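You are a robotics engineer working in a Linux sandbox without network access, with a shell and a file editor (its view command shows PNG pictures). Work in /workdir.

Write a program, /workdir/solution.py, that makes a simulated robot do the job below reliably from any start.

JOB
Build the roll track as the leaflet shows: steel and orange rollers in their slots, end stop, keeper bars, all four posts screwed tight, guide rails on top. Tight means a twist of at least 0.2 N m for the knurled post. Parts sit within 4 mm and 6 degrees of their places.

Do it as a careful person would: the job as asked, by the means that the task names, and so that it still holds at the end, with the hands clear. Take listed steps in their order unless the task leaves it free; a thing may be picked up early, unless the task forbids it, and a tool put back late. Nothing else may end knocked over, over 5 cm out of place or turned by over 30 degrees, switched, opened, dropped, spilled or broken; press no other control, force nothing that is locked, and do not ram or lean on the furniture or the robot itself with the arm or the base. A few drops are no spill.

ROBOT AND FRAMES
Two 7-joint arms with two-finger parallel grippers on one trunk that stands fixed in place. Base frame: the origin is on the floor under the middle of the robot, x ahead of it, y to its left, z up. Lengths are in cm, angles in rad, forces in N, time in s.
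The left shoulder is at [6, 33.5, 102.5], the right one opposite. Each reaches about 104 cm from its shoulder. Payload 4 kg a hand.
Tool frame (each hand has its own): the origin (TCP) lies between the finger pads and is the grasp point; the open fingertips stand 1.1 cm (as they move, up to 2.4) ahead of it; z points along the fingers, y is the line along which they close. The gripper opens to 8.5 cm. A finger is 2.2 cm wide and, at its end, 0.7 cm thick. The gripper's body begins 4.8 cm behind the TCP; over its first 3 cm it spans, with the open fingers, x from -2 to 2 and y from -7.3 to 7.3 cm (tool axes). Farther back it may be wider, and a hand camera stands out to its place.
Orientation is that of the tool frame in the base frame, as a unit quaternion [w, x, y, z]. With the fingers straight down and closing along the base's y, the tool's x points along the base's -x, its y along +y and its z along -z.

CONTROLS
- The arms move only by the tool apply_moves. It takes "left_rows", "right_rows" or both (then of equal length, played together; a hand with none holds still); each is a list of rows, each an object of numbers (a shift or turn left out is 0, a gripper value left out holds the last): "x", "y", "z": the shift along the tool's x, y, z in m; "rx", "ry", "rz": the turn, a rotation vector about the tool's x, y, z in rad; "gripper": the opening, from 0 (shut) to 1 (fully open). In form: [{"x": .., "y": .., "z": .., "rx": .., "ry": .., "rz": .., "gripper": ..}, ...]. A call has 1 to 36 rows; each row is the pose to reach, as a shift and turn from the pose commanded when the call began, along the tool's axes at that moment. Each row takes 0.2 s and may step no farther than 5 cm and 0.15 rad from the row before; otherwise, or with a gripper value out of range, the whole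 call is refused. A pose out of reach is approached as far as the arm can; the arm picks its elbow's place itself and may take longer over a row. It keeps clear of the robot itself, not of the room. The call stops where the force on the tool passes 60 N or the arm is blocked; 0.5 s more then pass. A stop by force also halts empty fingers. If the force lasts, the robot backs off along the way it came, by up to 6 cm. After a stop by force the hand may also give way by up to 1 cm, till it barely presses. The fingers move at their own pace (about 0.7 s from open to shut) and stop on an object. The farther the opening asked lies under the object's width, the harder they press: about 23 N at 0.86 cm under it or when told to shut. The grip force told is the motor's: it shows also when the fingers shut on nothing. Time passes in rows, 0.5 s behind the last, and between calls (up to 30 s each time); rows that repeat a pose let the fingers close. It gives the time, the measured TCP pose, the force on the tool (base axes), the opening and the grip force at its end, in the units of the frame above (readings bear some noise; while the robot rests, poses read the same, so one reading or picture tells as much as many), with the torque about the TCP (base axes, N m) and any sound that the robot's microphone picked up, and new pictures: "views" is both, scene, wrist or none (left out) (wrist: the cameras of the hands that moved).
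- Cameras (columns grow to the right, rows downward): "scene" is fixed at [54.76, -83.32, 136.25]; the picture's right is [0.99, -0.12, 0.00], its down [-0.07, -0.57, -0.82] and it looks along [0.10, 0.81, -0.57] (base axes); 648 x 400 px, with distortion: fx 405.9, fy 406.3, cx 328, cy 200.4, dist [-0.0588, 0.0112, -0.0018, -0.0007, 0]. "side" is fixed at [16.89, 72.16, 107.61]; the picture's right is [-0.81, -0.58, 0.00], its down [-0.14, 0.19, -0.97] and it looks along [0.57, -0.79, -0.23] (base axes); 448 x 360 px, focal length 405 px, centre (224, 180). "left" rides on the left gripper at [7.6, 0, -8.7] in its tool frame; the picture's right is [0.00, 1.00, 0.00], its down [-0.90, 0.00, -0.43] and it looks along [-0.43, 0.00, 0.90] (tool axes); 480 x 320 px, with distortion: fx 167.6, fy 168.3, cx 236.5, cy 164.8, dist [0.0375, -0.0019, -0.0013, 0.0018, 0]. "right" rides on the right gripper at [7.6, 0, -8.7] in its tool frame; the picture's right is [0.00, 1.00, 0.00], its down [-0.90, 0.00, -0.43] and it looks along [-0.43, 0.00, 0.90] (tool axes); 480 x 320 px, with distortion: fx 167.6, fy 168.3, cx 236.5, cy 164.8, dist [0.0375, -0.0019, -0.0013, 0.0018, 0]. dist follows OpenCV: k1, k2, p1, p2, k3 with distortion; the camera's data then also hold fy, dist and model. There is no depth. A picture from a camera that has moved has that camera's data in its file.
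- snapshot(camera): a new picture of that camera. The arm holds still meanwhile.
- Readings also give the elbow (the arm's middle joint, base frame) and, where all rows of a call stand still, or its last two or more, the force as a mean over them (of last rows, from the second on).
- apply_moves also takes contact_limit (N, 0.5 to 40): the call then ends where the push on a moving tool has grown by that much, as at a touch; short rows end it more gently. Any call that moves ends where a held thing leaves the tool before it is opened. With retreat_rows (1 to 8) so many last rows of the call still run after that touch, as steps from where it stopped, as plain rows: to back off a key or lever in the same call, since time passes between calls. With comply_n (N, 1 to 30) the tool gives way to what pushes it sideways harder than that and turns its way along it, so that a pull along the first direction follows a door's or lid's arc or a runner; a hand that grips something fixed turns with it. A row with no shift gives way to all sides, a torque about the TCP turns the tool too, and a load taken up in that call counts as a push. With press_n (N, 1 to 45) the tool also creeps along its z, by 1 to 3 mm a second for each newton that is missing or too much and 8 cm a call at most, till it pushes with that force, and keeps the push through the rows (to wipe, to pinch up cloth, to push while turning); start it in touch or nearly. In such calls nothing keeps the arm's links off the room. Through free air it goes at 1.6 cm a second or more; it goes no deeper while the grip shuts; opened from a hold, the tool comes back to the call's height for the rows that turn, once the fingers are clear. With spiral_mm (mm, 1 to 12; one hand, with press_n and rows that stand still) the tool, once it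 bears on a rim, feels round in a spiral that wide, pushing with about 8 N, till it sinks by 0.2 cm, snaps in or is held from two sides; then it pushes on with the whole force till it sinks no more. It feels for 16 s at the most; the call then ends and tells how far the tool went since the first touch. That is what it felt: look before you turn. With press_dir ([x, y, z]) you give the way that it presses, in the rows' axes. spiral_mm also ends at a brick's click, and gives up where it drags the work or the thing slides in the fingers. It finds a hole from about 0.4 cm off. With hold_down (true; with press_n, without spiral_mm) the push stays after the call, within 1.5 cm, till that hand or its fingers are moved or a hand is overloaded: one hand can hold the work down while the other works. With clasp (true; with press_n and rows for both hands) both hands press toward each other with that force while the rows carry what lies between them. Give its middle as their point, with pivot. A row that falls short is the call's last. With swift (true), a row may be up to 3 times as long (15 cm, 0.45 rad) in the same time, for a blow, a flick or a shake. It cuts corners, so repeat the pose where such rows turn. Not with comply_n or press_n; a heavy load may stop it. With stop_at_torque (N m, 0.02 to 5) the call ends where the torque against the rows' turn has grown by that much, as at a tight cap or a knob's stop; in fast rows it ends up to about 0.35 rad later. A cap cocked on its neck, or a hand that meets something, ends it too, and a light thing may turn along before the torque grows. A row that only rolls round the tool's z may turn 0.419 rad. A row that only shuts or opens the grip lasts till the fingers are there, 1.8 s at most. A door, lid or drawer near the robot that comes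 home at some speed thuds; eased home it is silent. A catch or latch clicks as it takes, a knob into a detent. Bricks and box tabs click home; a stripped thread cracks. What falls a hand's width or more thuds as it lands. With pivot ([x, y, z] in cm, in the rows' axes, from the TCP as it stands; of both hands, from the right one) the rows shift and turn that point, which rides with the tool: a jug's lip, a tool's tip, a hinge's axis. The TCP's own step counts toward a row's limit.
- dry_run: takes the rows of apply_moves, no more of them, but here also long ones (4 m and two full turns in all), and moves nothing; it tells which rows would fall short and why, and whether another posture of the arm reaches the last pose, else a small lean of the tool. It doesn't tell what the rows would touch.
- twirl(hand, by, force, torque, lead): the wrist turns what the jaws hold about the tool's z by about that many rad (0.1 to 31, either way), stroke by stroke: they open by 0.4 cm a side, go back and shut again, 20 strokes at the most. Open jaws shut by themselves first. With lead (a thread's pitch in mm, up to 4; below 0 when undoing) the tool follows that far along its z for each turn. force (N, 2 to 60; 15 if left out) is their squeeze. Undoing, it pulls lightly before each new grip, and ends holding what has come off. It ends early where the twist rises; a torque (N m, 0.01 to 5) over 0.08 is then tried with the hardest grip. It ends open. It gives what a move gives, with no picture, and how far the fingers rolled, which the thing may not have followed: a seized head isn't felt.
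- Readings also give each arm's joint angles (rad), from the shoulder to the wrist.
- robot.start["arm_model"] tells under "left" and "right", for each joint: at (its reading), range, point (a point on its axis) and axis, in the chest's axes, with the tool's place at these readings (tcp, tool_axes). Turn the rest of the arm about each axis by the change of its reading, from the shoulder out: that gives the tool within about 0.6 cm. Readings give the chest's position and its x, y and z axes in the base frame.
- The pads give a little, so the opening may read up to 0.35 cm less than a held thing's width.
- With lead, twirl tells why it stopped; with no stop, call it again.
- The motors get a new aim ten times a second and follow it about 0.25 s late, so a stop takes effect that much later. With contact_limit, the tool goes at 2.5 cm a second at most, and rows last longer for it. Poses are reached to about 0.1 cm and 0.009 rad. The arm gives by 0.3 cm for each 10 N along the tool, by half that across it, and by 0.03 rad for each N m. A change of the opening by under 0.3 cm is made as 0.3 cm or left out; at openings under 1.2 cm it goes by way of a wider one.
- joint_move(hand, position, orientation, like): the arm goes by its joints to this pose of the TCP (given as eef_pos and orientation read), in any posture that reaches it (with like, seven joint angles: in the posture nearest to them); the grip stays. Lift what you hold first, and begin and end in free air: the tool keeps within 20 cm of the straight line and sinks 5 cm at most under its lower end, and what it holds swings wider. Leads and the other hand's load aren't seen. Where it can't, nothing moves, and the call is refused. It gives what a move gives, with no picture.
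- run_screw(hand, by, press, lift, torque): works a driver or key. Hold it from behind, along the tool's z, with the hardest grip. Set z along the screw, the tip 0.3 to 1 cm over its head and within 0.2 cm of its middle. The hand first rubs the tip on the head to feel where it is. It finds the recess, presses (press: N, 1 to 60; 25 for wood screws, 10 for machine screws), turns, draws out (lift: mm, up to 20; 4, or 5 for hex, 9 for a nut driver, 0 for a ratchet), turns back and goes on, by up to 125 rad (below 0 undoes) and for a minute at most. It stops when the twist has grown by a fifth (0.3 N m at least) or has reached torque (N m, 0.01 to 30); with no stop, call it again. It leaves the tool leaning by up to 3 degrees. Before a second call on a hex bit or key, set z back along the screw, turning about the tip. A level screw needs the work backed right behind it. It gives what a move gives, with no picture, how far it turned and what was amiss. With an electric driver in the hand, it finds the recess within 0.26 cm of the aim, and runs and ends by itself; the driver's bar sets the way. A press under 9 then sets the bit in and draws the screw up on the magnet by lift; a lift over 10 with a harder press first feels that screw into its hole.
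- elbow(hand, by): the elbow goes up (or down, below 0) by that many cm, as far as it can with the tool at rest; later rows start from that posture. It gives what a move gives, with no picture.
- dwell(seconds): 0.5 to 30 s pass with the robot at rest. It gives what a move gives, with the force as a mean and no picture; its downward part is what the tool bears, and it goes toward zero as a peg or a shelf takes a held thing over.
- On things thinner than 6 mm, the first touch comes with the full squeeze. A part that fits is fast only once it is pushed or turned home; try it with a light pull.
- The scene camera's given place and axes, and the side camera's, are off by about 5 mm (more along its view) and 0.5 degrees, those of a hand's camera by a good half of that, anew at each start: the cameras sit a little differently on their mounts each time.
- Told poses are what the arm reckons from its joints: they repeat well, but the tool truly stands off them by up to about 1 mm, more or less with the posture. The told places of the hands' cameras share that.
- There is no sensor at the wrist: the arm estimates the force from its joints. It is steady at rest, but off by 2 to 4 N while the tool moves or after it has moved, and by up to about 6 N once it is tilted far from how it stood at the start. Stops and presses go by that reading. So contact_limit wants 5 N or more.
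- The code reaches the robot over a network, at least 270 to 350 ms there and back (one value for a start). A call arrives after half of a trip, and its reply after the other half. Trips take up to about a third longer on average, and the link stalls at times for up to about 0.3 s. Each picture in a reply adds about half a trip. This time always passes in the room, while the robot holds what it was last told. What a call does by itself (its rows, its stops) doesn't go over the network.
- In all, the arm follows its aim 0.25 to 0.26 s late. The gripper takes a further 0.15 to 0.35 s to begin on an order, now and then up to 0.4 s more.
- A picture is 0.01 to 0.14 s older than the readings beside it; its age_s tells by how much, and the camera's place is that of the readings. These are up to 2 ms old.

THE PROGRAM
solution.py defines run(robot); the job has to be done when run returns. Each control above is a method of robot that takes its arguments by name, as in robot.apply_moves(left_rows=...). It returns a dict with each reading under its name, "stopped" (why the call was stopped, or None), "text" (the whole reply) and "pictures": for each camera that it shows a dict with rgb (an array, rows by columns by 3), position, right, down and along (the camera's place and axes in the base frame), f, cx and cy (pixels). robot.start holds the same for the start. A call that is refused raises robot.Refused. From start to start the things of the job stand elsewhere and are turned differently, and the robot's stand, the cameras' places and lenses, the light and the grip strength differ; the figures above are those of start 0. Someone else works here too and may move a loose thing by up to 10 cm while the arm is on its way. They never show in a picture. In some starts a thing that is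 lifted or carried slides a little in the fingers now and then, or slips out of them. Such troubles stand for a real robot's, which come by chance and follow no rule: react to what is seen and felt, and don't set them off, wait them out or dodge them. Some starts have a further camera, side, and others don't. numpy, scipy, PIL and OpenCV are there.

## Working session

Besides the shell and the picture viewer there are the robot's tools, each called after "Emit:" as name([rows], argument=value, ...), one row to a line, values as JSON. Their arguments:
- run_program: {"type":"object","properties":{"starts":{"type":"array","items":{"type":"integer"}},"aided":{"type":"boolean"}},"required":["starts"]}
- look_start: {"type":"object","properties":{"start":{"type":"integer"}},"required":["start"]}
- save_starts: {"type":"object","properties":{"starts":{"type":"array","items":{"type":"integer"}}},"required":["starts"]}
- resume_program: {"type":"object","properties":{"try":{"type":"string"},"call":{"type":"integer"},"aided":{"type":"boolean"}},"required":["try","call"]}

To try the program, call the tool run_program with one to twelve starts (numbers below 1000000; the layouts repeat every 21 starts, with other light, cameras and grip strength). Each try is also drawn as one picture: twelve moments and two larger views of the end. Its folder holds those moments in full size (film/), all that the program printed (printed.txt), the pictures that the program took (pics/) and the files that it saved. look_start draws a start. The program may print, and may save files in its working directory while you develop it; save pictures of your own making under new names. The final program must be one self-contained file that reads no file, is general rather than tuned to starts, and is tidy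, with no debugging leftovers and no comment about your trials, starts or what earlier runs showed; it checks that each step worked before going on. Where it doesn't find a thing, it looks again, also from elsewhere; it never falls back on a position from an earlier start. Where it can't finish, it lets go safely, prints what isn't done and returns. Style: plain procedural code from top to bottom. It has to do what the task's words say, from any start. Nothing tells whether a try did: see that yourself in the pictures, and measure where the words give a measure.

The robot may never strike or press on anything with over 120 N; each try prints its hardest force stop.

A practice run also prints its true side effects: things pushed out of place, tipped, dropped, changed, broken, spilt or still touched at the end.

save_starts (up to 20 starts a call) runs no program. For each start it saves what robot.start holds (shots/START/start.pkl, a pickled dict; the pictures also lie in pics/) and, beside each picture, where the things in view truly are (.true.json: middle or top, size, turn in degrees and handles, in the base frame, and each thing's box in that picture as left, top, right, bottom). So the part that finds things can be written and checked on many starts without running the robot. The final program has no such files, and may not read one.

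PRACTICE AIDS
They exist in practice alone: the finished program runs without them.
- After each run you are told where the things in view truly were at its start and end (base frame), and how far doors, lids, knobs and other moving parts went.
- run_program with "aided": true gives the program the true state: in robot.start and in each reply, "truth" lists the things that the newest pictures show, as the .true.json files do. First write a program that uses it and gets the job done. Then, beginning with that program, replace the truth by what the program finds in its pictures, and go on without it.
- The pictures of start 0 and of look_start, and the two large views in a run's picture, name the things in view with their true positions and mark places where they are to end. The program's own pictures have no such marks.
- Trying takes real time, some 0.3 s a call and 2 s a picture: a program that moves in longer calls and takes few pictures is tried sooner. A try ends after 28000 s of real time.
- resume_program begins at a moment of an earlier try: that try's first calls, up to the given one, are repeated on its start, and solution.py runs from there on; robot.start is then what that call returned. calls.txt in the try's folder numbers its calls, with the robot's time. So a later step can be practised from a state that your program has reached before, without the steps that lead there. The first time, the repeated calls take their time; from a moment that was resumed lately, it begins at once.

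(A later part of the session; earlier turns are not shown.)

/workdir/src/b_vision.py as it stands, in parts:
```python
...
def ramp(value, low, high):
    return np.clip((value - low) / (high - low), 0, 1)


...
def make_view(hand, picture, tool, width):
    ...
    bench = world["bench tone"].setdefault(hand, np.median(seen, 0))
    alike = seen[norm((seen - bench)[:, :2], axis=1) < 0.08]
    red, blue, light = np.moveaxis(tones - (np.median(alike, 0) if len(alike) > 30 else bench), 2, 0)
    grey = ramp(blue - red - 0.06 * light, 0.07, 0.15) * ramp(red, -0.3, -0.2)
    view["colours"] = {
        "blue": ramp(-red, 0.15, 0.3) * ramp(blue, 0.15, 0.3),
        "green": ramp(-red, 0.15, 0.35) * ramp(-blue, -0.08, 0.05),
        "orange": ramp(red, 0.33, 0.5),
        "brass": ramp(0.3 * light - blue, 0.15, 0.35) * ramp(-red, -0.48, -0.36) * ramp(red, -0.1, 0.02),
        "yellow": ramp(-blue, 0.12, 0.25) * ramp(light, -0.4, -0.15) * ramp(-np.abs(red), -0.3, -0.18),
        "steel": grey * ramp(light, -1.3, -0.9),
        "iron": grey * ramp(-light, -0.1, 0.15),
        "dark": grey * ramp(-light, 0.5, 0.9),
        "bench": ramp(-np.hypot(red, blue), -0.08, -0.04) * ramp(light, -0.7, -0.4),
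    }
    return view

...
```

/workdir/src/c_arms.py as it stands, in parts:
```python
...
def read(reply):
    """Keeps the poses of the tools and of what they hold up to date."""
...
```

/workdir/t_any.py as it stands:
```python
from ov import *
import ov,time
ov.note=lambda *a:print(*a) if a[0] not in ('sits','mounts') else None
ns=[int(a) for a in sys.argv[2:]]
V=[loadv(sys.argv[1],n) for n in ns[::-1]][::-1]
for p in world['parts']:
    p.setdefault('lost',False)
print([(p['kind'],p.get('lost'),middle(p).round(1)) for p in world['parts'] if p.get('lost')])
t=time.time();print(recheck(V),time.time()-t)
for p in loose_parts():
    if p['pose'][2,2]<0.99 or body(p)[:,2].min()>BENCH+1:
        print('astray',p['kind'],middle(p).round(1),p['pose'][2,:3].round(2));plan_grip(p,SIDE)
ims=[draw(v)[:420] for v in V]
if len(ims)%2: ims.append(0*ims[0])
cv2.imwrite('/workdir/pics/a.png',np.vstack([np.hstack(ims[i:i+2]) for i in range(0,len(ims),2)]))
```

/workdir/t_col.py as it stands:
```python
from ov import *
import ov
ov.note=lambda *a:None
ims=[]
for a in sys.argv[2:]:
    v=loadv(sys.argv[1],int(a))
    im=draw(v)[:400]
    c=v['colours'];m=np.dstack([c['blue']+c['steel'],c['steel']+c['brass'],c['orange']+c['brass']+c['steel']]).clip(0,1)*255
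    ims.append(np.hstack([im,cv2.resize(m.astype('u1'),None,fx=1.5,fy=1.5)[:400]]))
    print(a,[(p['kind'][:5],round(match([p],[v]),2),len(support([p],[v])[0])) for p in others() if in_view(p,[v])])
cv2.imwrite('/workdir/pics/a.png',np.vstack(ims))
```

Emit:
run_program(starts=[9,10,33])

```text
start 9: the program ran to its end; ended at 1574 s after 454 calls; force stops 0; side effects: none; picture: runs/017_start9/film.png
truly, at the start (base frame, cm): track frame middle [77.8, 0.0, 77.3], turned -80.0 degrees; steel roller middle [75.8, 23.8, 76.4], turned -94.0 degrees; steel roller middle [76.1, -31.2, 76.4], turned -84.0 degrees; rubber brake roller middle [76.8, 37.8, 76.4], turned -94.0 degrees; steel roller middle [75.4, -24.2, 76.4], turned -84.0 degrees; rubber brake roller middle [76.3, 30.8, 76.4], turned -94.0 degrees; end stop middle [72.0, -40.3, 76.5], turned -87.0 degrees; keeper bar middle [61.5, 12.3, 74.4], turned -92.0 degrees; guide rail middle [56.2, 17.5, 74.6], turned -87.0 degrees; keeper bar middle [63.3, -15.3, 74.4], turned -89.0 degrees; guide rail middle [55.0, -15.9, 74.6], turned -93.0 degrees; knurled post middle [57.4, 36.1, 77.0], turned -79.0 degrees; knurled post middle [56.7, -33.5, 77.0], turned -90.0 degrees; knurled post middle [62.4, 30.6, 77.0], turned -94.0 degrees; knurled post middle [61.4, -36.6, 77.0], turned -100.0 degrees; short roller rack middle [75.7, -27.5, 74.5], turned -84.0 degrees
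truly, at the end (base frame, cm): track frame middle [62.2, -0.5, 77.3], turned -91.0 degrees; steel roller middle [62.4, 11.7, 78.0], turned -91.0 degrees; steel roller middle [62.3, 6.3, 78.0], turned -91.0 degrees; rubber brake roller middle [62.3, 0.9, 78.0], turned -91.0 degrees; steel roller middle [62.2, -4.4, 78.0], turned -91.0 degrees; rubber brake roller middle [62.1, -9.9, 78.0], turned -90.0 degrees; end stop middle [62.0, -14.4, 79.5], turned -91.0 degrees; keeper bar middle [69.3, 0.9, 78.9], turned -91.0 degrees; guide rail middle [66.0, 61.0, 74.6], turned 0.0 degrees; keeper bar middle [55.0, 1.0, 78.9], turned -90.0 degrees; guide rail middle [66.2, -58.5, 74.6], turned 178.0 degrees; knurled post middle [69.4, 8.9, 82.4], turned -140.0 degrees; knurled post middle [58.9, -53.4, 75.0], turned -1.0 degrees; knurled post middle [55.2, 9.1, 82.4], turned -152.0 degrees; knurled post middle [69.2, -7.3, 82.4], turned -39.0 degrees; long roller rack middle [76.3, 30.9, 74.5], turned -94.0 degrees
Stopped: the post was not found. Not done: fit a post, fit a guide rail, fit a guide rail.

start 10: the program ran to its end; ended at 2229 s after 615 calls; force stops 0; side effects: none; picture: runs/017_start10/film.png
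truly, at the start (base frame, cm): track frame middle [76.7, -0.1, 77.3], turned -94.0 degrees; steel roller middle [73.2, 23.3, 76.4], turned -108.0 degrees; steel roller middle [78.1, -31.0, 76.4], turned -96.0 degrees; rubber brake roller middle [77.6, 36.6, 76.4], turned -108.0 degrees; steel roller middle [78.8, -24.0, 76.4], turned -96.0 degrees; rubber brake roller middle [75.4, 30.0, 76.4], turned -108.0 degrees; end stop middle [70.6, -39.8, 76.5], turned -80.0 degrees; keeper bar middle [61.5, 17.1, 74.4], turned -96.0 degrees; guide rail middle [55.2, 14.5, 74.6], turned -93.0 degrees; keeper bar middle [60.8, -9.7, 74.4], turned -89.0 degrees; guide rail middle [54.4, -18.8, 74.6], turned -92.0 degrees; knurled post middle [55.9, 31.5, 77.0], turned -80.0 degrees; knurled post middle [57.4, -35.1, 77.0], turned -54.0 degrees; knurled post middle [60.6, 36.9, 77.0], turned -61.0 degrees; knurled post middle [65.0, -33.0, 77.0], turned -102.0 degrees; short roller rack middle [78.5, -27.3, 74.5], turned -96.0 degrees
truly, at the end (base frame, cm): track frame middle [74.2, -0.7, 77.3], turned -95.0 degrees; steel roller middle [75.2, 11.4, 78.0], turned -95.0 degrees; steel roller middle [73.7, -4.6, 78.0], turned -95.0 degrees; rubber brake roller middle [74.3, 0.7, 78.0], turned -95.0 degrees; steel roller middle [74.7, 6.1, 78.0], turned -95.0 degrees; rubber brake roller middle [73.2, -10.0, 78.0], turned -95.0 degrees; end stop middle [72.9, -14.4, 79.5], turned -95.0 degrees; keeper bar middle [81.5, 0.1, 78.9], turned -95.0 degrees; guide rail middle [81.3, 0.1, 84.4], turned -95.0 degrees; keeper bar middle [67.2, 1.3, 78.9], turned -95.0 degrees; guide rail middle [67.2, 1.3, 84.4], turned -95.0 degrees; knurled post middle [68.0, 9.4, 82.4], turned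 -145.0 degrees; knurled post middle [66.5, -6.7, 82.4], turned -43.0 degrees; knurled post middle [82.2, 8.1, 82.4], turned -126.0 degrees; knurled post middle [80.7, -8.0, 82.4], turned -78.0 degrees; long roller rack middle [75.5, 30.1, 74.5], turned -108.0 degrees
The roll track is built.

start 33: the program ran to its end; ended at 1591 s after 531 calls; force stops 0; side effects: trk post b was dropped, not set down; trk post c was dropped, not set down; picture: runs/017_start33/film.png
truly, at the start (base frame, cm): track frame middle [78.9, -0.9, 77.3], turned -90.0 degrees; steel roller middle [75.4, 19.6, 76.4], turned -94.0 degrees; steel roller middle [74.0, -30.9, 76.4], turned -94.0 degrees; rubber brake roller middle [76.4, 33.6, 76.4], turned -94.0 degrees; steel roller middle [74.4, -23.9, 76.4], turned -94.0 degrees; rubber brake roller middle [75.9, 26.6, 76.4], turned -94.0 degrees; end stop middle [67.6, -37.6, 76.5], turned -78.0 degrees; keeper bar middle [61.2, 13.9, 74.4], turned -95.0 degrees; guide rail middle [56.3, 14.5, 74.6], turned -90.0 degrees; keeper bar middle [60.4, -13.4, 74.4], turned -93.0 degrees; guide rail middle [53.9, -13.1, 74.6], turned -88.0 degrees; knurled post middle [57.4, 32.8, 77.0], turned -75.0 degrees; knurled post middle [57.1, -33.4, 77.0], turned -94.0 degrees; knurled post middle [62.6, 36.0, 77.0], turned -107.0 degrees; knurled post middle [61.6, -31.3, 77.0], turned -91.0 degrees; short roller rack middle [74.2, -27.2, 74.5], turned -94.0 degrees
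truly, at the end (base frame, cm): track frame middle [62.1, -1.5, 77.3], turned -92.0 degrees; steel roller middle [62.4, 10.7, 78.0], turned -92.0 degrees; steel roller middle [62.0, -5.5, 78.0], turned -92.0 degrees; rubber brake roller middle [61.8, -10.9, 78.0], turned -91.0 degrees; steel roller middle [62.3, 5.3, 78.0], turned -92.0 degrees; rubber brake roller middle [62.2, -0.1, 78.0], turned -91.0 degrees; end stop middle [61.7, -15.3, 79.5], turned -92.0 degrees; keeper bar middle [55.0, 0.1, 78.9], turned -92.0 degrees; guide rail middle [67.0, 64.2, 74.6], turned 6.0 degrees; keeper bar middle [69.2, -0.4, 78.9], turned -92.0 degrees; guide rail middle [66.2, -60.2, 74.6], turned 180.0 degrees; knurled post middle [57.4, 32.8, 77.0], turned -75.0 degrees; knurled post middle [57.6, -55.7, 75.0], turned -14.0 degrees; knurled post middle [69.4, 7.8, 82.4], turned -143.0 degrees; knurled post middle [61.6, -31.3, 77.0], turned -91.0 degrees; short roller rack middle [75.0, -28.1, 74.5], turned -95.0 degrees
Stopped: the post was not found. Not done: fit a post, fit a post, fit a post, fit a guide rail, fit a guide rail.
```

```bash
cd /workdir; for s in 9 10 33; do echo "--- $s"; grep -n "SETBACK\|^find\|SLID\|DROP\|Trace\|^turned\|^plan.*)$" runs/017_start$s/log.txt | cut -c1-120 | tail -n +16 | head -60; done
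```

```text
--- 9
194:DROP TEST steel roller 0.46 [ 69.3 -10.1  84.6]
197:SETBACK the steel roller slipped out of the fingers
205:find steel roller 32 1.52 [ 73.77 -10.38  78.29] [ 0.49 -0.05  0.87] 173
387:SETBACK the end stop slipped out of the fingers
395:find end stop 84 2.27 [ 72.13 -40.2   76.51] [0. 0. 1.] 174
541:turned 26.18 1
583:turned 26.372 1
625:turned 25.569000000000003 1
648:DROP TEST post 0.0 [ 56.7 -33.6  90.6]
651:SETBACK the post slipped out of the fingers
659:find post 94 1.56 [ 60.75 -37.03  75.  ] [-0.97 -0.05 -0.23] 153
662:plan post right -1.55 4.2 [ 60.3  -36.53  76.88] -41 (90, 72, 0)
666:plan post right -1.55 4.2 [ 60.34 -36.49  76.88] -40 (90, 72, 0)
680:SETBACK the post does not yet lie as it should
687:find post 48 1.1 [ 58.09 -46.98  78.52] [-0.07 -0.    1.  ] 90
699:find post 39 1.1 [ 58.09 -46.98  78.52] [-0.07 -0.    1.  ] 90
700:find post 48 1.1 [ 58.09 -46.98  78.52] [-0.07 -0.    1.  ] 90
715:find post 24 1.1 [ 58.09 -46.98  78.52] [-0.07 -0.    1.  ] 90
716:find post 42 1.1 [ 58.09 -46.98  78.52] [-0.07 -0.    1.  ] 90
--- 10
157:DROP TEST steel roller 0.93 [62.7 12.6 84.6]
160:SETBACK the steel roller slipped out of the fingers
168:find steel roller 32 1.89 [62.52 12.68 79.88] [-0.1   0.06  0.99] 179
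381:DROP TEST end stop 0.41 [ 66.8 -29.4  85.4]
384:SETBACK the end stop slipped out of the fingers
392:find end stop 84 2.11 [ 66.79 -29.18  76.51] [-0. -0.  1.] 4
446:DROP TEST keeper bar 0.27 [66.9 40.2 84.8]
449:SETBACK the keeper bar slipped out of the fingers
457:find keeper bar 70 2.08 [67.   40.16 75.05] [-0.03  0.03  1.  ] 160
543:DROP TEST post 1.0 [68.9  8.9 87.3]
546:SETBACK the post slipped out of the fingers
554:find post 67 1.7 [68.9   8.99 83.09] [-0.01  0.    1.  ] 144
556:find post 105 1.55 [ 65.02 -35.08  74.88] [-0.99 -0.1   0.03] -163
560:plan post right -1.5 7.6 [ 65.16 -35.04  76.31] 0 (45, 0, 0)
565:SETBACK the post is not where it was
573:find post 106 1.83 [ 65.   -33.    77.01] [0. 0. 1.] 1
595:turned 25.743000000000002 1
618:DROP TEST post 0.52 [ 63.3 -20.5  90.7]
621:SETBACK the post slipped out of the fingers
629:find post 105 1.92 [ 63.24 -20.53  77.  ] [-0.  0.  1.] 0
662:turned 26.459000000000003 1
702:turned 26.354 1
724:SETBACK the post slipped out of the fingers
732:find post 106 1.87 [ 63.22 -20.34  77.  ] [-0.  0.  1.] 0
763:turned 25.394 1
825:DROP TEST guide rail 0.21 [ 63.7 -47.9  88.4]
828:SETBACK the guide rail slipped out of the fingers
835:find guide rail 106 2.53 [ 63.64 -47.99  74.61] [-0. -0.  1.] 19
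850:SETBACK the guide rail slipped out of the fingers
858:find guide rail 106 2.55 [ 63.66 -48.03  74.61] [-0. -0.  1.] 20
897:SETBACK the guide rail does not sit in its place
906:find guide rail 106 2.04 [54.67  6.88 85.21] [ 0.41 -0.01  0.91] 90
--- 33
193:DROP TEST steel roller 0.88 [63.8  1.7 84.7]
196:SETBACK the steel roller slipped out of the fingers
205:find steel roller 32 2.03 [63.22  1.66 78.12] [-0.43 -0.04  0.9 ] 179
229:SLID
354:DROP TEST orange roller 0.04 [75.8 31.7 84.7]
357:SETBACK the orange roller slipped out of the fingers
365:find orange roller 32 2.14 [76.56 30.04 76.48] [0. 0. 1.] 174
386:SLID
391:SLID
423:DROP TEST end stop 0.78 [ 63.  -20.3  85.4]
426:SETBACK the end stop slipped out of the fingers
434:find end stop 84 1.89 [ 63.09 -20.25  76.52] [0. 0. 1.] 2
556:DROP TEST post 0.48 [65.9 22.4 87.3]
559:SETBACK the post slipped out of the fingers
567:find post 70 1.82 [70.78 27.28 75.46] [-0.99 -0.12  0.02] -31
570:plan post left -1.38 7.6 [70.66 27.39 76.88] -43 (45, 0, 0)
574:plan post left -1.38 7.6 [70.66 27.41 76.88] -44 (45, 0, 0)
587:SETBACK the post does not yet lie as it should
594:find post 70 1.94 [60.18 54.29 75.08] [-0.98 -0.01 -0.19] -132
598:plan post left -1.74 7.6 [60.37 54.5  76.49] -45 (45, 0, 0)
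602:plan post left -1.74 7.6 [60.4  54.48 76.49] -45 (45, 0, 0)
609:SETBACK the post slipped out of the fingers
616:find post 70 1.93 [60.73 54.73 75.15] [-0.98 -0.01 -0.22] -134
620:plan post left -1.74 7.6 [60.94 54.96 76.55] -46 (45, 0, 0)
624:plan post left -1.74 7.6 [61.04 55.   76.55] -46 (45, 0, 0)
635:SETBACK the post slipped out of the fingers
643:find post 69 1.53 [56.   57.37 75.03] [-0.94 -0.1  -0.34] 163
646:find guide rail 70 2.32 [66.68 64.06 74.61] [-0.  0.  1.] 6
649:plan post left -1.8 4.2 [55.72 57.78 76.96] -36 (90, 72, 0)
653:plan post left -1.8 4.2 [55.94 57.64 76.96] -37 (90, 72, 0)
660:SETBACK the post slipped out of the fingers
668:find post 70 1.94 [57.43 57.43 75.1 ] [-0.95  0.22 -0.21] 96
672:plan post left -1.79 4.2 [56.29 57.75 77.07] -34 (90, 72, 0)
676:plan post left -1.79 4.2 [56.34 57.68 77.07] -35 (90, 72, 0)
690:SETBACK the post does not yet lie as it should
697:find post 69 1.98 [58.02 51.87 77.  ] [0. 0. 1.] 0
714:SLID
732:turned 26.878 1
755:DROP TEST post 0.59 [ 64.2 -18.7  90.7]
758:SETBACK the post slipped out of the fingers
766:find post 94 1.73 [ 66.59 -25.    75.14] [-0.98  0.05 -0.18] 119
769:plan post right -1.39 7.6 [ 66.73 -25.24  76.55] 44 (45, 0, 0)
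773:plan post right -1.38 7.6 [ 66.87 -25.22  76.55] 44 (45, 0, 0)
781:SETBACK the post slipped out of the fingers
789:find post 41 1.48 [ 61.28 -52.11  75.07] [-0.98  0.04 -0.22] -64
793:plan post right -1.71 4.2 [ 61.77 -52.63  76.93] 127 (90, 72, 0)
797:plan post right -1.7 4.2 [ 61.74 -52.45  76.93] 127 (90, 72, 0)
811:SETBACK the post does not yet lie as it should
818:find post 42 1.1 [ 58.   -49.08  78.53] [-0.06  0.    1.  ] 90
831:find post 27 1.1 [ 58.   -49.08  78.53] [-0.06  0.    1.  ] 90
832:find post 70 1.1 [ 58.   -49.08  78.53] [-0.06  0.    1.  ] 90
849:find post 27 1.1 [ 58.   -49.08  78.53] [-0.06  0.    1.  ] 90
850:find post 43 1.1 [ 58.   -49.08  78.53] [-0.06  0.    1.  ] 90
```

```bash
cd /workdir && sed -n '662,690p' runs/017_start9/log.txt | cut -c1-170; echo; sed -n '676,692p' runs/017_start33/log.txt | cut -c1-170
```

```text
plan post right -1.55 4.2 [ 60.3  -36.53  76.88] -41 (90, 72, 0)
 #412 1401s apply_moves  r n25 [60.26, -36.55, 90.34] F[-0.5, -0.2, -0.9] w4.21 J0.5,-0.4 
 #413 1402s apply_moves {'views': 'wrist'} r n1 [60.26, -36.55, 90.33] F[-0.5, -0.1, -0.9] w4.21 J0.5,-0.4 
track post 0.57 [ 0.03  0.02 -0.  ] 0.48
plan post right -1.55 4.2 [ 60.34 -36.49  76.88] -40 (90, 72, 0)
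 #414 1404s apply_moves  r n2 [60.39, -36.47, 90.24] F[-0.1, -0.7, -0.1] w4.21 J0.5,-0.4 
 #415 1410s apply_moves {'contact_limit': 8} r n27 [60.43, -36.52, 76.92] F[-0.5, -0.3, 0.1] w4.21 J0.5,-0.3 
 #416 1412s apply_moves  r n1 [60.43, -36.52, 76.92] F[-0.4, 0.0, 0.0] w2.61 J0.5,-0.3 
 #417 1414s apply_moves {'contact_limit': 15} r n3 [60.44, -36.5, 77.93] F[-0.6, 0.3, -2.1] w2.61 J0.5,-0.3 
 #418 1417s apply_moves  r n9 [60.42, -36.56, 90.6] F[0.0, 0.2, -1.7] w2.61 J0.5,-0.4 
 #419 1424s apply_moves  r n28 [57.98, -48.81, 89.78] F[-2.9, 0.3, -1.7] w2.61 J-0.2,2.2 
 #420 1425s apply_moves {'views': 'wrist'} r n1 [57.98, -48.81, 89.77] F[-2.8, 0.2, -1.8] w2.61 J-0.2,2.2 
grip post 0.43 0.83 [0.06 0.03 0.01] loose 0.49 [0.05 0.04 0.07] 1.0
 #421 1432s apply_moves {'contact_limit': 6} r n28 [58.03, -48.84, 77.68] F[-2.4, -2.1, -1.4] w2.61 J-0.2,2.3 stopped in row 27 (right hand): the forc
 #422 1433s apply_moves {'contact_limit': 6} r n4 [58.04, -48.81, 77.57] F[-2.6, -0.4, -0.1] w2.61 J-0.2,2.3 stopped in row 3 (right hand): the force
 #423 1434s apply_moves  r n1 [57.94, -48.81, 77.59] F[-2.4, -0.2, 0.6] w3.59 J-0.2,2.3 
 #424 1436s apply_moves  r n5 [57.96, -51.67, 78.52] F[-2.8, 1.0, -0.5] w3.59 J-0.2,2.3 
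 #425 1439s apply_moves  r n8 [57.95, -51.74, 89.49] F[-2.7, 0.4, 0.0] w3.59 J-0.2,2.2 
SETBACK the post does not yet lie as it should
 #426 1444s apply_moves  r n19 [49.7, -31.98, 94.96] F[-1.3, -0.3, 2.1] w8.50 J0.6,0.3 
 #427 1445s apply_moves {'views': 'wrist'} r n1 [49.7, -32.01, 94.94] F[-1.4, -0.6, 2.1] w8.50 J0.6,0.3 
 #428 1448s apply_moves  r n8 [41.7, -50.04, 94.98] F[-1.2, -1.2, 0.6] w8.50 J0.7,1.1 
 #429 1448s apply_moves {'views': 'wrist'} r n1 [41.71, -50.04, 94.98] F[-1.3, -1.2, 0.6] w8.50 J0.7,1.1 
 #430 1453s apply_moves  r n17 [56.11, -58.21, 94.99] F[-2.1, -1.1, 0.5] w8.50 J0.3,2.3 
 #431 1454s apply_moves {'views': 'wrist'} r n1 [56.09, -58.21, 95.01] F[-2.0, -1.0, 0.5] w8.50 J0.4,2.3 
find post 48 1.1 [ 58.09 -46.98  78.52] [-0.07 -0.    1.  ] 90
track guide rail 0.97 [ 0.02 -0.22 -0.  ] 0.08
 #432 1467s apply_moves  l n15 [66.01, 22.17, 93.98] F[1.6, -1.4, 0.5] w4.06 J-0.4,1.4 r n15 [66.02, -22.17, 93.89] F[-1.0, -0.5, 0.0] w8.50 J0.4,1.7 
 #433 1468s apply_moves {'views': 'wrist'} l n1 [66.0, 22.17, 93.99] F[1.2, -1.3, -0.2] w4.06 J-0.4,1.4 

plan post left -1.79 4.2 [56.34 57.68 77.07] -35 (90, 72, 0)
 #414 1076s apply_moves  l n2 [56.35, 57.68, 87.05] F[0.1, 1.4, 0.2] w4.20 J1.1,1.4 
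 #415 1081s apply_moves {'contact_limit': 8} l n20 [56.27, 57.67, 77.05] F[0.5, 0.5, 0.0] w4.20 J1.0,1.4 
 #416 1084s apply_moves  l n1 [56.29, 57.66, 77.1] F[0.5, 0.6, 0.2] w2.60 J1.0,1.4 
 #417 1085s apply_moves {'contact_limit': 15} l n3 [56.36, 57.64, 78.09] F[0.7, 1.5, -2.2] w2.60 J1.0,1.4 
 #418 1088s apply_moves  l n7 [56.33, 57.69, 87.31] F[0.9, 0.9, 0.3] w2.60 J1.1,1.4 
 #419 1093s apply_moves  l n20 [57.97, 53.13, 86.48] F[-3.5, 2.9, -2.5] w2.60 J-0.4,2.1 
 #420 1094s apply_moves {'views': 'wrist'} l n1 [58.0, 53.11, 86.5] F[-3.2, 2.6, -2.1] w2.60 J-0.4,2.1 
grip post 0.52 0.77 [-0.07  0.06  0.02] loose 0.53 [-0.07  0.06  0.13] 1.9
 #421 1100s apply_moves {'contact_limit': 6} l n21 [57.98, 53.04, 77.54] F[-2.8, 2.6, -0.9] w2.60 J-1.1,2.1 stopped in row 21 (left hand): the force left hand out of reac
 #422 1101s apply_moves {'contact_limit': 6} l n3 [57.94, 53.08, 77.46] F[-3.5, 2.6, -1.1] w2.60 J-1.1,2.1 stopped in row 3 (left hand): the force  left hand out of reach
 #423 1102s apply_moves  l n1 [57.99, 53.1, 77.44] F[-2.6, 3.3, -0.9] w3.59 J-1.1,2.1 
 #424 1104s apply_moves  l n5 [57.88, 53.42, 77.63] F[-1.9, 2.8, -1.5] w3.59 J-1.1,2.1  left hand out of reach, approached as far as the arm can
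 #425 1106s apply_moves  l n6 [57.87, 53.4, 86.17] F[-2.1, 3.2, -1.8] w3.59 J-1.1,2.0 
SETBACK the post does not yet lie as it should
 #426 1110s apply_moves  l n19 [49.7, 31.99, 94.83] F[-1.0, -1.4, 0.7] w8.53 J-0.2,-0.1 
 #427 1112s apply_moves {'views': 'wrist'} l n1 [49.67, 32.02, 94.86] F[-0.9, -1.2, 0.6] w8.53 J-0.2,-0.1 
```

```bash
cd /workdir && python3 t_col.py 017_start9 427 429 431 >/dev/null
```

```text
(no output)
```

View /workdir/pics/a.png

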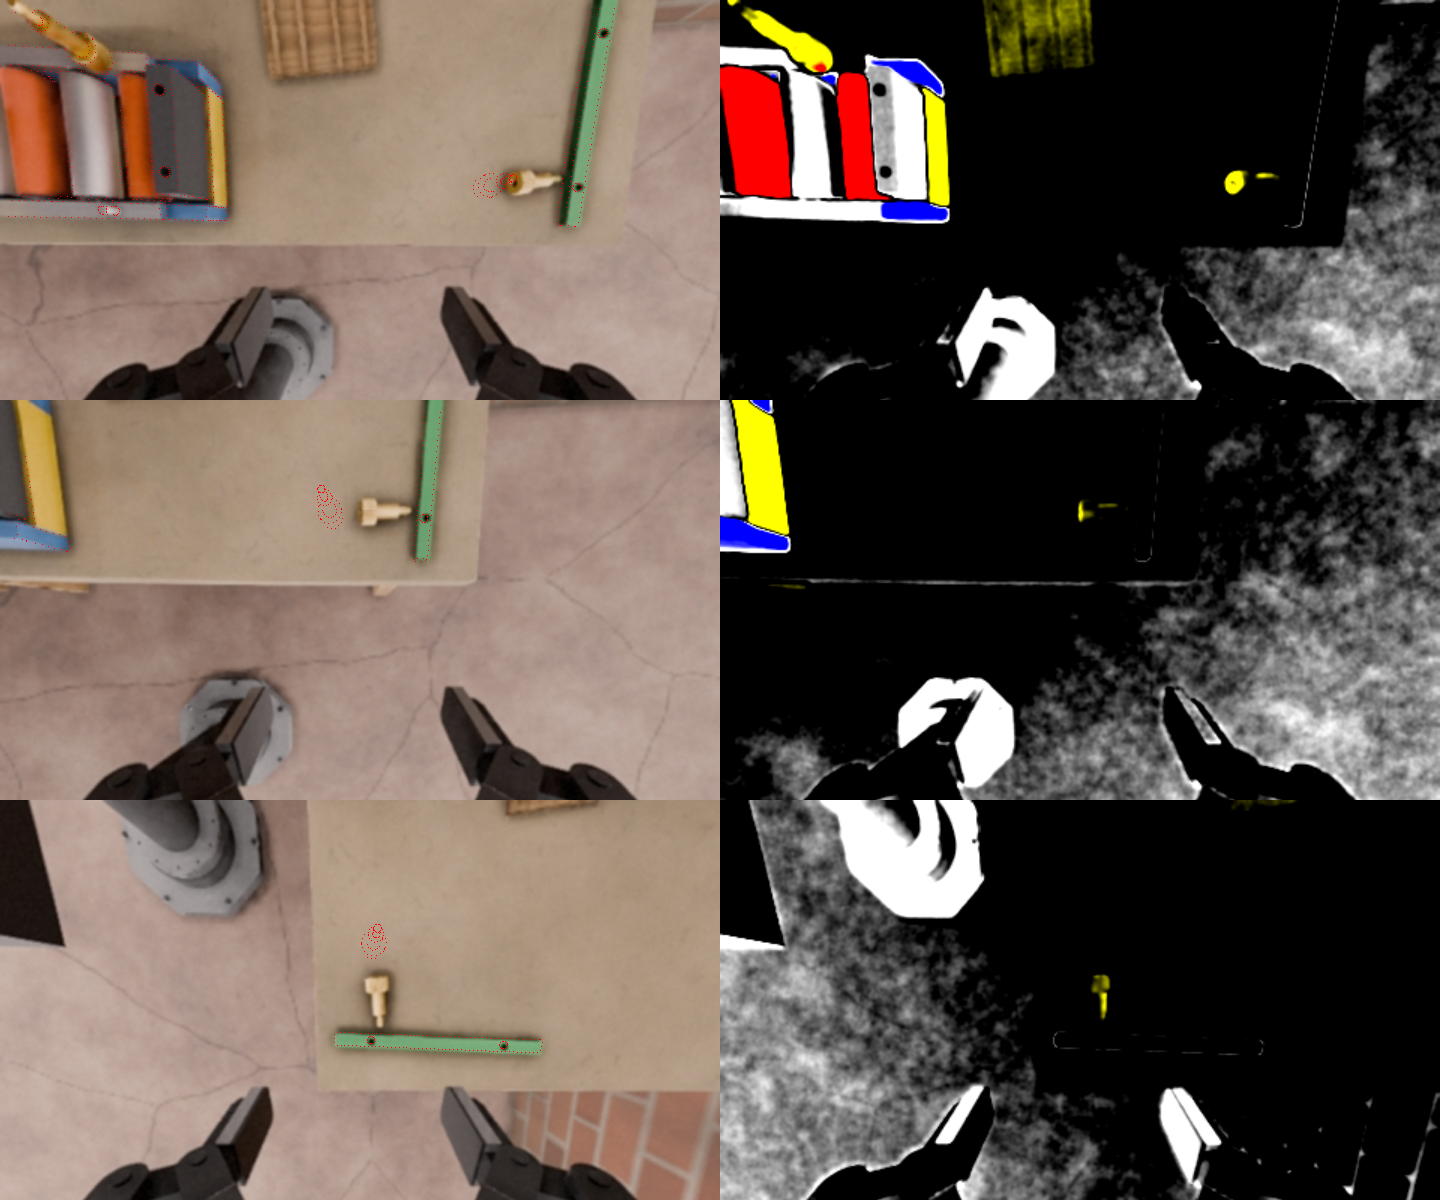

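```bash
cd /workdir && python3 - <<'EOF'
s=open('/workdir/src/b_vision.py').read()
s=s.replace('"brass": ramp(0.3 * light - blue, 0.15, 0.35)','"brass": ramp(np.maximum(0.3 * light, 1.1 * light) - blue, 0.15, 0.35)')
open('/workdir/src/b_vision.py','w').write(s)
EOF
sed -n '811,818p' runs/017_start33/log.txt | grep views | cut -c1-20; python3 t_any.py 017_start9 427 429 431 | grep -v "^track\|^along"; python3 t_col.py 017_start9 427 429 431 >/dev/null; ls runs/017_start33/film | head -20; python3 - <<'EOF'
import cv2,glob
f=sorted(glob.glob('/workdir/runs/017_start33/film/*'));print([x[-20:] for x in f])
EOF
```

```text
 #504 1461s apply_mo
 #506 1465s apply_mo
 #508 1470s apply_mo
[('post', True, array([ 58.1, -47. ,  78.5]))]
find post 86 1.88 [ 58.82 -53.37  75.02] [-0.98 -0.02 -0.2 ] 102
True 12.366302013397217
astray post [ 58.8 -53.4  75. ] [-0.98 -0.02 -0.2 ]
plan post right -1.68 4.2 [ 58.76 -52.52  76.84] 96 (140, 10, 0)
00_0s.png
01_59s.png
02_112s.png
03_164s.png
04_236s.png
05_365s.png
06_511s.png
07_777s.png
08_912s.png
09_1074s.png
10_1371s.png
11_1591s.png
['art33/film/00_0s.png', 'rt33/film/01_59s.png', 't33/film/02_112s.png', 't33/film/03_164s.png', 't33/film/04_236s.png', 't33/film/05_365s.png', 't33/film/06_511s.png', 't33/film/07_777s.png', 't33/film/08_912s.png', '33/film/09_1074s.png', '33/film/10_1371s.png', '33/film/11_1591s.png']
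```

View /workdir/runs/017_start33/film.png

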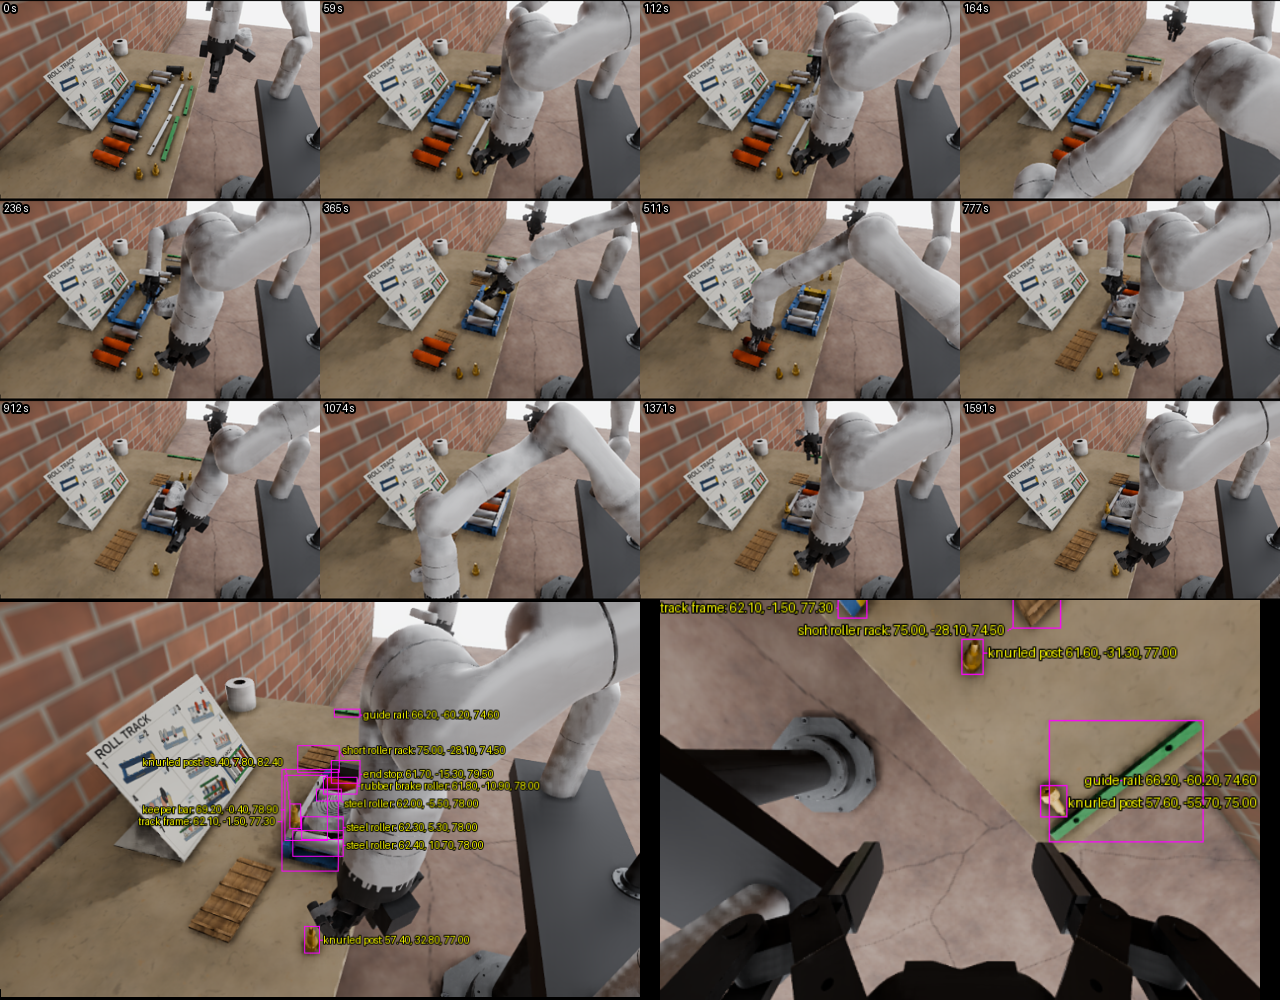

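```bash
cd /workdir && sed -n '858,898p' runs/017_start10/log.txt | cut -c1-170
```

```text
find guide rail 106 2.55 [ 63.66 -48.03  74.61] [-0. -0.  1.] 20
track guide rail 0.98 [0. 0. 0.] 0.0
plan guide rail right -1.64 3.2 [ 63.27 -48.17  76.82] 20 None
 #531 1966s apply_moves  r n13 [63.3, -48.2, 90.32] F[-0.2, -0.9, -1.0] w3.15 J0.1,0.8 
 #532 1967s apply_moves {'views': 'wrist'} r n1 [63.31, -48.21, 90.29] F[-0.2, -1.0, -1.0] w3.15 J0.1,0.8 
track guide rail 0.96 [0.03 0.02 0.  ] -0.09
plan guide rail right -1.64 3.2 [ 63.3  -48.14  76.82] 20 None
 #533 1969s apply_moves  r n2 [63.26, -48.13, 90.29] F[0.3, -1.2, -0.8] w3.15 J0.1,0.8 
 #534 1975s apply_moves {'contact_limit': 8} r n27 [63.37, -48.12, 76.81] F[-1.6, -1.7, 0.6] w3.15 J0.0,0.8 
 #535 1977s apply_moves  r n1 [63.32, -48.11, 76.85] F[-0.9, -2.7, 0.3] w1.60 J0.0,0.8 
 #536 1978s apply_moves {'views': 'wrist'} r n1 [63.32, -48.11, 76.85] F[-0.9, -2.7, 0.3] w1.60 J0.0,0.8 
track guide rail 0.88 [-0.54 -0.19  0.  ] 0.45
 #537 1980s apply_moves {'contact_limit': 15} r n3 [63.39, -48.07, 77.81] F[0.0, -1.9, 1.0] w1.60 J0.0,0.8 
 #538 1982s apply_moves  r n9 [63.3, -48.11, 90.71] F[0.1, -3.0, -0.6] w1.60 J0.1,0.8 
 #539 1988s apply_moves  r n21 [54.76, 1.33, 90.35] F[-0.3, 0.2, -0.4] w1.60 J-0.2,1.0 
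 #540 1989s apply_moves {'views': 'wrist'} r n1 [54.76, 1.3, 90.38] F[-0.2, 0.3, -0.5] w1.60 J-0.2,1.0 
grip guide rail 0.67 0.84 [1.03 0.06 0.01] loose 0.69 [ 1.16  0.07 -0.11] -2.7
frame 0.91 [-0.01 -0.03 -0.03] 0.05
 #541 1991s apply_moves  r n2 [54.52, 0.19, 88.87] F[-0.2, -1.6, -0.7] w1.60 J-0.2,1.0 
 #542 1992s apply_moves {'views': 'wrist'} r n1 [54.54, 0.2, 88.91] F[-0.1, -1.5, -0.6] w1.60 J-0.2,1.0 
grip guide rail 0.68 0.87 [1.54 0.03 0.02] loose 0.73 [ 0.26  0.04 -0.23] -1.5
frame 0.86 [-0.02 -0.02 -0.01] 0.04
 #543 1995s apply_moves  r n2 [54.55, -0.35, 88.83] F[1.2, -1.7, -0.6] w1.60 J-0.2,1.0 
 #544 1998s apply_moves {'contact_limit': 6} r n10 [54.56, -0.38, 87.8] F[-0.6, -2.2, 0.7] w1.60 J-0.2,1.0 stopped in row 7 (right hand): the force
lowered 1.3
 #545 2005s apply_moves {'press_n': 8, 'spiral_mm': 3} r n3 [54.59, -0.33, 84.21] F[-1.1, -1.6, 1.2] w1.60 J-0.3,1.1 stopped in row 3 (right hand): it sank a
   TEXT the right tool went since the first touch: [-0.03, -0.1, -1.64] | stopped in row 3 (right hand): it sank and bears again, or is held from two sides; the commanded
spiral -2.1
 #546 2007s apply_moves  r n1 [54.59, -0.33, 84.2] F[-1.4, -1.9, 0.3] w2.33 J-0.3,1.1 
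 #547 2009s apply_moves  r n6 [54.67, -0.38, 89.78] F[1.0, -2.0, -0.8] w2.33 J-0.3,1.1 
 #548 2010s apply_moves  r n2 [54.57, 0.61, 89.84] F[0.2, -1.2, 0.8] w0.00 J-0.3,1.0 
 #549 2011s apply_moves  r n1 [54.54, 0.63, 89.83] F[-0.1, -0.9, 0.9] w0.00 J-0.3,1.0 
 #550 2014s apply_moves {'contact_limit': 15} r n10 [54.57, 0.58, 87.51] F[-0.6, -4.0, -1.3] w0.00 J-0.3,1.0 
tamped -0.06
 #551 2016s apply_moves  r n2 [54.57, 0.57, 90.32] F[-0.6, -1.5, 1.1] w0.00 J-0.3,1.0 
 #552 2017s apply_moves {'views': 'wrist'} r n1 [54.58, 0.56, 90.27] F[-0.6, -1.5, 1.4] w0.00 J-0.3,1.0 
frame 0.85 [-0.    0.01 -0.01] 0.01
track guide rail 0.67 [0.12 0.88 0.  ] 2.33
sits guide rail 0.93 [0.01 0.01]
SETBACK the guide rail does not sit in its place
 #553 2022s apply_moves  r n18 [47.97, -42.16, 99.18] F[-0.4, -1.7, 1.5] w0.00 J-0.1,1.2 
```

```bash
cd /workdir && wc -l src/*.py && cat mk.sh && cat src/a_shapes.py
```

```text
  204 src/a_shapes.py
  409 src/b_vision.py
  154 src/c_arms.py
  574 src/d_job.py
   60 src/devtail.py
   34 src/e_run.py
 1435 total
#!/bin/bash
cd /workdir; cat src/a_shapes.py src/b_vision.py src/c_arms.py src/d_job.py src/e_run.py src/devtail.py > solution.py; echo "STOP=${1:-99}" >> solution.py; echo "DROPS=dict(${2}); SEED=${3:-0}" >> solution.py; python3 -m py_compile solution.py
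"""Builds the roll track. Lengths are in cm, angles in rad, poses are 4 x 4 matrices in the base frame.

The parts are found and measured by fitting their shapes to the pictures of the hand cameras.
The frame's far side lies beyond an upright hand, so the frame is drawn near for the work
and pushed back afterwards.
"""
from itertools import islice, product

import cv2
import numpy as np
from scipy.spatial.transform import Rotation

inv = np.linalg.inv
norm = np.linalg.norm
rad = np.radians

SIDE = {"left": 1, "right": -1}
BENCH = 74.0
world = {}


class Setback(Exception):
    """A step did not work out; it is tried again after a fresh look at the bench."""


# ---------------------------------------------------------------- poses

def rigid(shift=(0, 0, 0), turn=(0, 0, 0)):
    pose = np.eye(4)
    pose[:3, :3] = Rotation.from_rotvec(np.array(turn, float)).as_matrix()
    pose[:3, 3] = shift
    return pose


def flat(x, y, z, yaw=0.0):
    return rigid((x, y, z), (0, 0, yaw))


def apply(pose, points):
    return np.asarray(points, float) @ pose[:3, :3].T + pose[:3, 3]


def turn_of(pose):
    return Rotation.from_matrix(pose[:3, :3]).as_rotvec()


def yaw_of(pose):
    return np.arctan2(pose[1, 0], pose[0, 0])


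def wrap(angle):
    return (angle + np.pi) % (2 * np.pi) - np.pi


def raised(pose, by):
    return rigid((0, 0, by)) @ pose


# ---------------------------------------------------------------- the kit

def box(centre, size, colour):
    return np.array(centre, float), np.array(size, float) / 2, None, colour


def rod(centre, diameter, length, axis, colour):
    half = np.full(3, diameter / 2)
    half[axis] = length / 2
    return np.array(centre, float), half, axis, colour


def bar(length, width, height, holes, colour):
    return [box((0, 0, height / 2), (length, width, height), colour)] + [
        rod((x, 0, z), 0.93, 0.004, 2, "hole") for x in (-holes, holes) for z in (0, height)]


def roller(colour):
    return [rod((0, 0, 0), 3.6, 11.4, 0, colour), rod((0, 0, 0), 3.2, 12.0, 0, "dark"),
            rod((0, 0, 0), 0.8, 15.6, 0, "steel")]


# The frame's x runs from its blue end to its yellow end.
SLOTS = [-12.2 + 5.4 * i for i in range(5)]
STUDS = (-9.5, 6.7)
SIDES = (-7.1, 7.1)
TEETH = [-15.4] + [slot + s for slot in SLOTS for s in (-0.47, 0.47)] + [15.4]
SHAPES = {
    "frame": [box((0, y, 1.8), (30.8, 1.6, 3.6), "blue") for y in SIDES]
    + [box(((a + b) / 2, y, 4.05), (b - a, 1.6, 0.9), "blue")
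       for y in SIDES for a, b in zip(TEETH[::2], TEETH[1::2])]
    + [rod((x, y, 5.55), 0.8, 2.1, 2, "steel") for y in SIDES for x in STUDS]
    + [box((13.9, 0, 1.5), (3.0, 12.6, 3.0), "yellow"), box((-14.2, 0, 0.7), (2.4, 12.6, 1.4), "blue")]
    + [rod((13.9, y, 3.925), 0.66, 1.85, 2, "steel") for y in (-3.5, 3.5)],
    "steel roller": roller("steel"),
    "orange roller": roller("orange"),
    "end stop": bar(11.0, 2.2, 5.0, 3.5, "iron"),
    "keeper bar": bar(25.2, 1.6, 0.9, 8.1, "steel"),
    "guide rail": bar(25.2, 1.6, 1.2, 8.1, "green"),
    "post": [rod((0, 0, 0.75), 2.6, 1.5, 2, "brass"), rod((0, 0, 2.95), 1.46, 2.9, 2, "brass"),
             rod((0, 0, 5.2), 0.66, 1.6, 2, "brass")],
}
COUNTS = {"frame": 1, "steel roller": 3, "orange roller": 2, "end stop": 1,
          "keeper bar": 2, "guide rail": 2, "post": 4}
BARS = ("keeper bar", "guide rail")


def fingertip(width):
    """How far the fingertips stand ahead of the TCP."""
    return np.sqrt(5.71 ** 2 - (width / 2 - 0.5) ** 2) - 3.3


def gripper_shape(width):
    tip = fingertip(width)
    shape = [box((0, 0, -6.6), (4.0, 14.6, 3.0), "hand")]
    for side in (-1, 1):
        shape += [box((0, side * (width / 2 + 0.35), tip - 0.4), (2.2, 0.7, 0.8), "hand"),
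                  box((0, side * (width / 2 + 0.7), tip - 2.3), (2.2, 1.4, 3.0), "hand"),
                  box((0, side * (width / 2 + 1.6), tip - 5.4), (3.8, 3.2, 3.2), "hand")]
    return shape


def hand_shape(width):
    """The gripper with its camera and the wrist."""
    return gripper_shape(width) + [box((8.0, 0, -10.5), (4.0, 16.0, 4.5), "hand"), rod((0, 0, -22), 9.5, 20, 2, "hand")]


def corners(solid):
    signs = np.array([(x, y, z) for x in (-1, 1) for y in (-1, 1) for z in (-1, 1)])
    return solid[0] + signs * solid[1]


def extent(shape, pose=np.eye(4)):
    points = apply(pose, np.vstack([corners(solid) for solid in shape]))
    return points.min(0), points.max(0)


def filling(solid):
    """Points throughout a solid."""
    centre, half, axis, _ = solid
    points = np.stack(np.meshgrid(*[np.linspace(-h, h, 2 + int(h / 0.25)) for h in half]), -1).reshape(-1, 3)
    if axis is not None:
        across = np.arange(3) != axis
        points[:, across] /= np.maximum(norm(points[:, across] / half[across], axis=1), 1)[:, None]
    return centre + points


BOUNDS = {kind: extent(SHAPES[kind]) for kind in SHAPES}
BODIES = {kind: np.vstack([filling(solid) for solid in SHAPES[kind]]) for kind in SHAPES}


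def body(part):
    return apply(part["pose"], BODIES[part["kind"]])


def middle(part):
    return apply(part["pose"], np.mean(BOUNDS[part["kind"]], 0))


def others(*parts):
    return [p for p in world["parts"] if not p.get("lost") and not any(p is q for q in parts)]


def bodies(parts):
    return np.vstack([np.zeros((0, 3))] + [body(part) for part in parts])


def loose_parts(kind=None):
    return [p for p in world["parts"] if p["kind"] != "frame" and "seat" not in p and kind in (None, p["kind"])]


def group(part):
    """The part, and with the frame all that has been fitted to it."""
    return [part] + [p for p in world["parts"] if "seat" in p and part["kind"] == "frame"]


def place(part, pose):
    part["pose"] = pose
    for fitted in group(part)[1:]:
        fitted["pose"] = pose @ fitted["seat"]


def distances(shape, pose, points):
    """How far each point is from a shape; below 0 where it lies in it."""
    local = apply(inv(pose), points)
    least = np.full(len(points), 99.0)
    for centre, half, axis, _ in shape:
        beyond = np.abs(local - centre) - half
        if axis is not None:
            across = np.arange(3) != axis
            beyond = np.c_[beyond[:, axis], norm((local - centre)[:, across], axis=1) - half[across][0]]
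        least = np.minimum(least, norm(np.maximum(beyond, 0), axis=1) + np.minimum(beyond.max(1), 0))
    return least


def clearance(shape, pose, points):
    return distances(shape, pose, points).min(initial=99.0)


def overlap(part):
    """The share of the part that would lie well inside other parts or the bench."""
    points = body(part)[::7]
    gaps = [distances(SHAPES[p["kind"]], p["pose"], points) for p in others(*group(part))]
    return np.mean(np.min(gaps + [points[:, 2] - BENCH + 0.1], 0) < -0.3)
```

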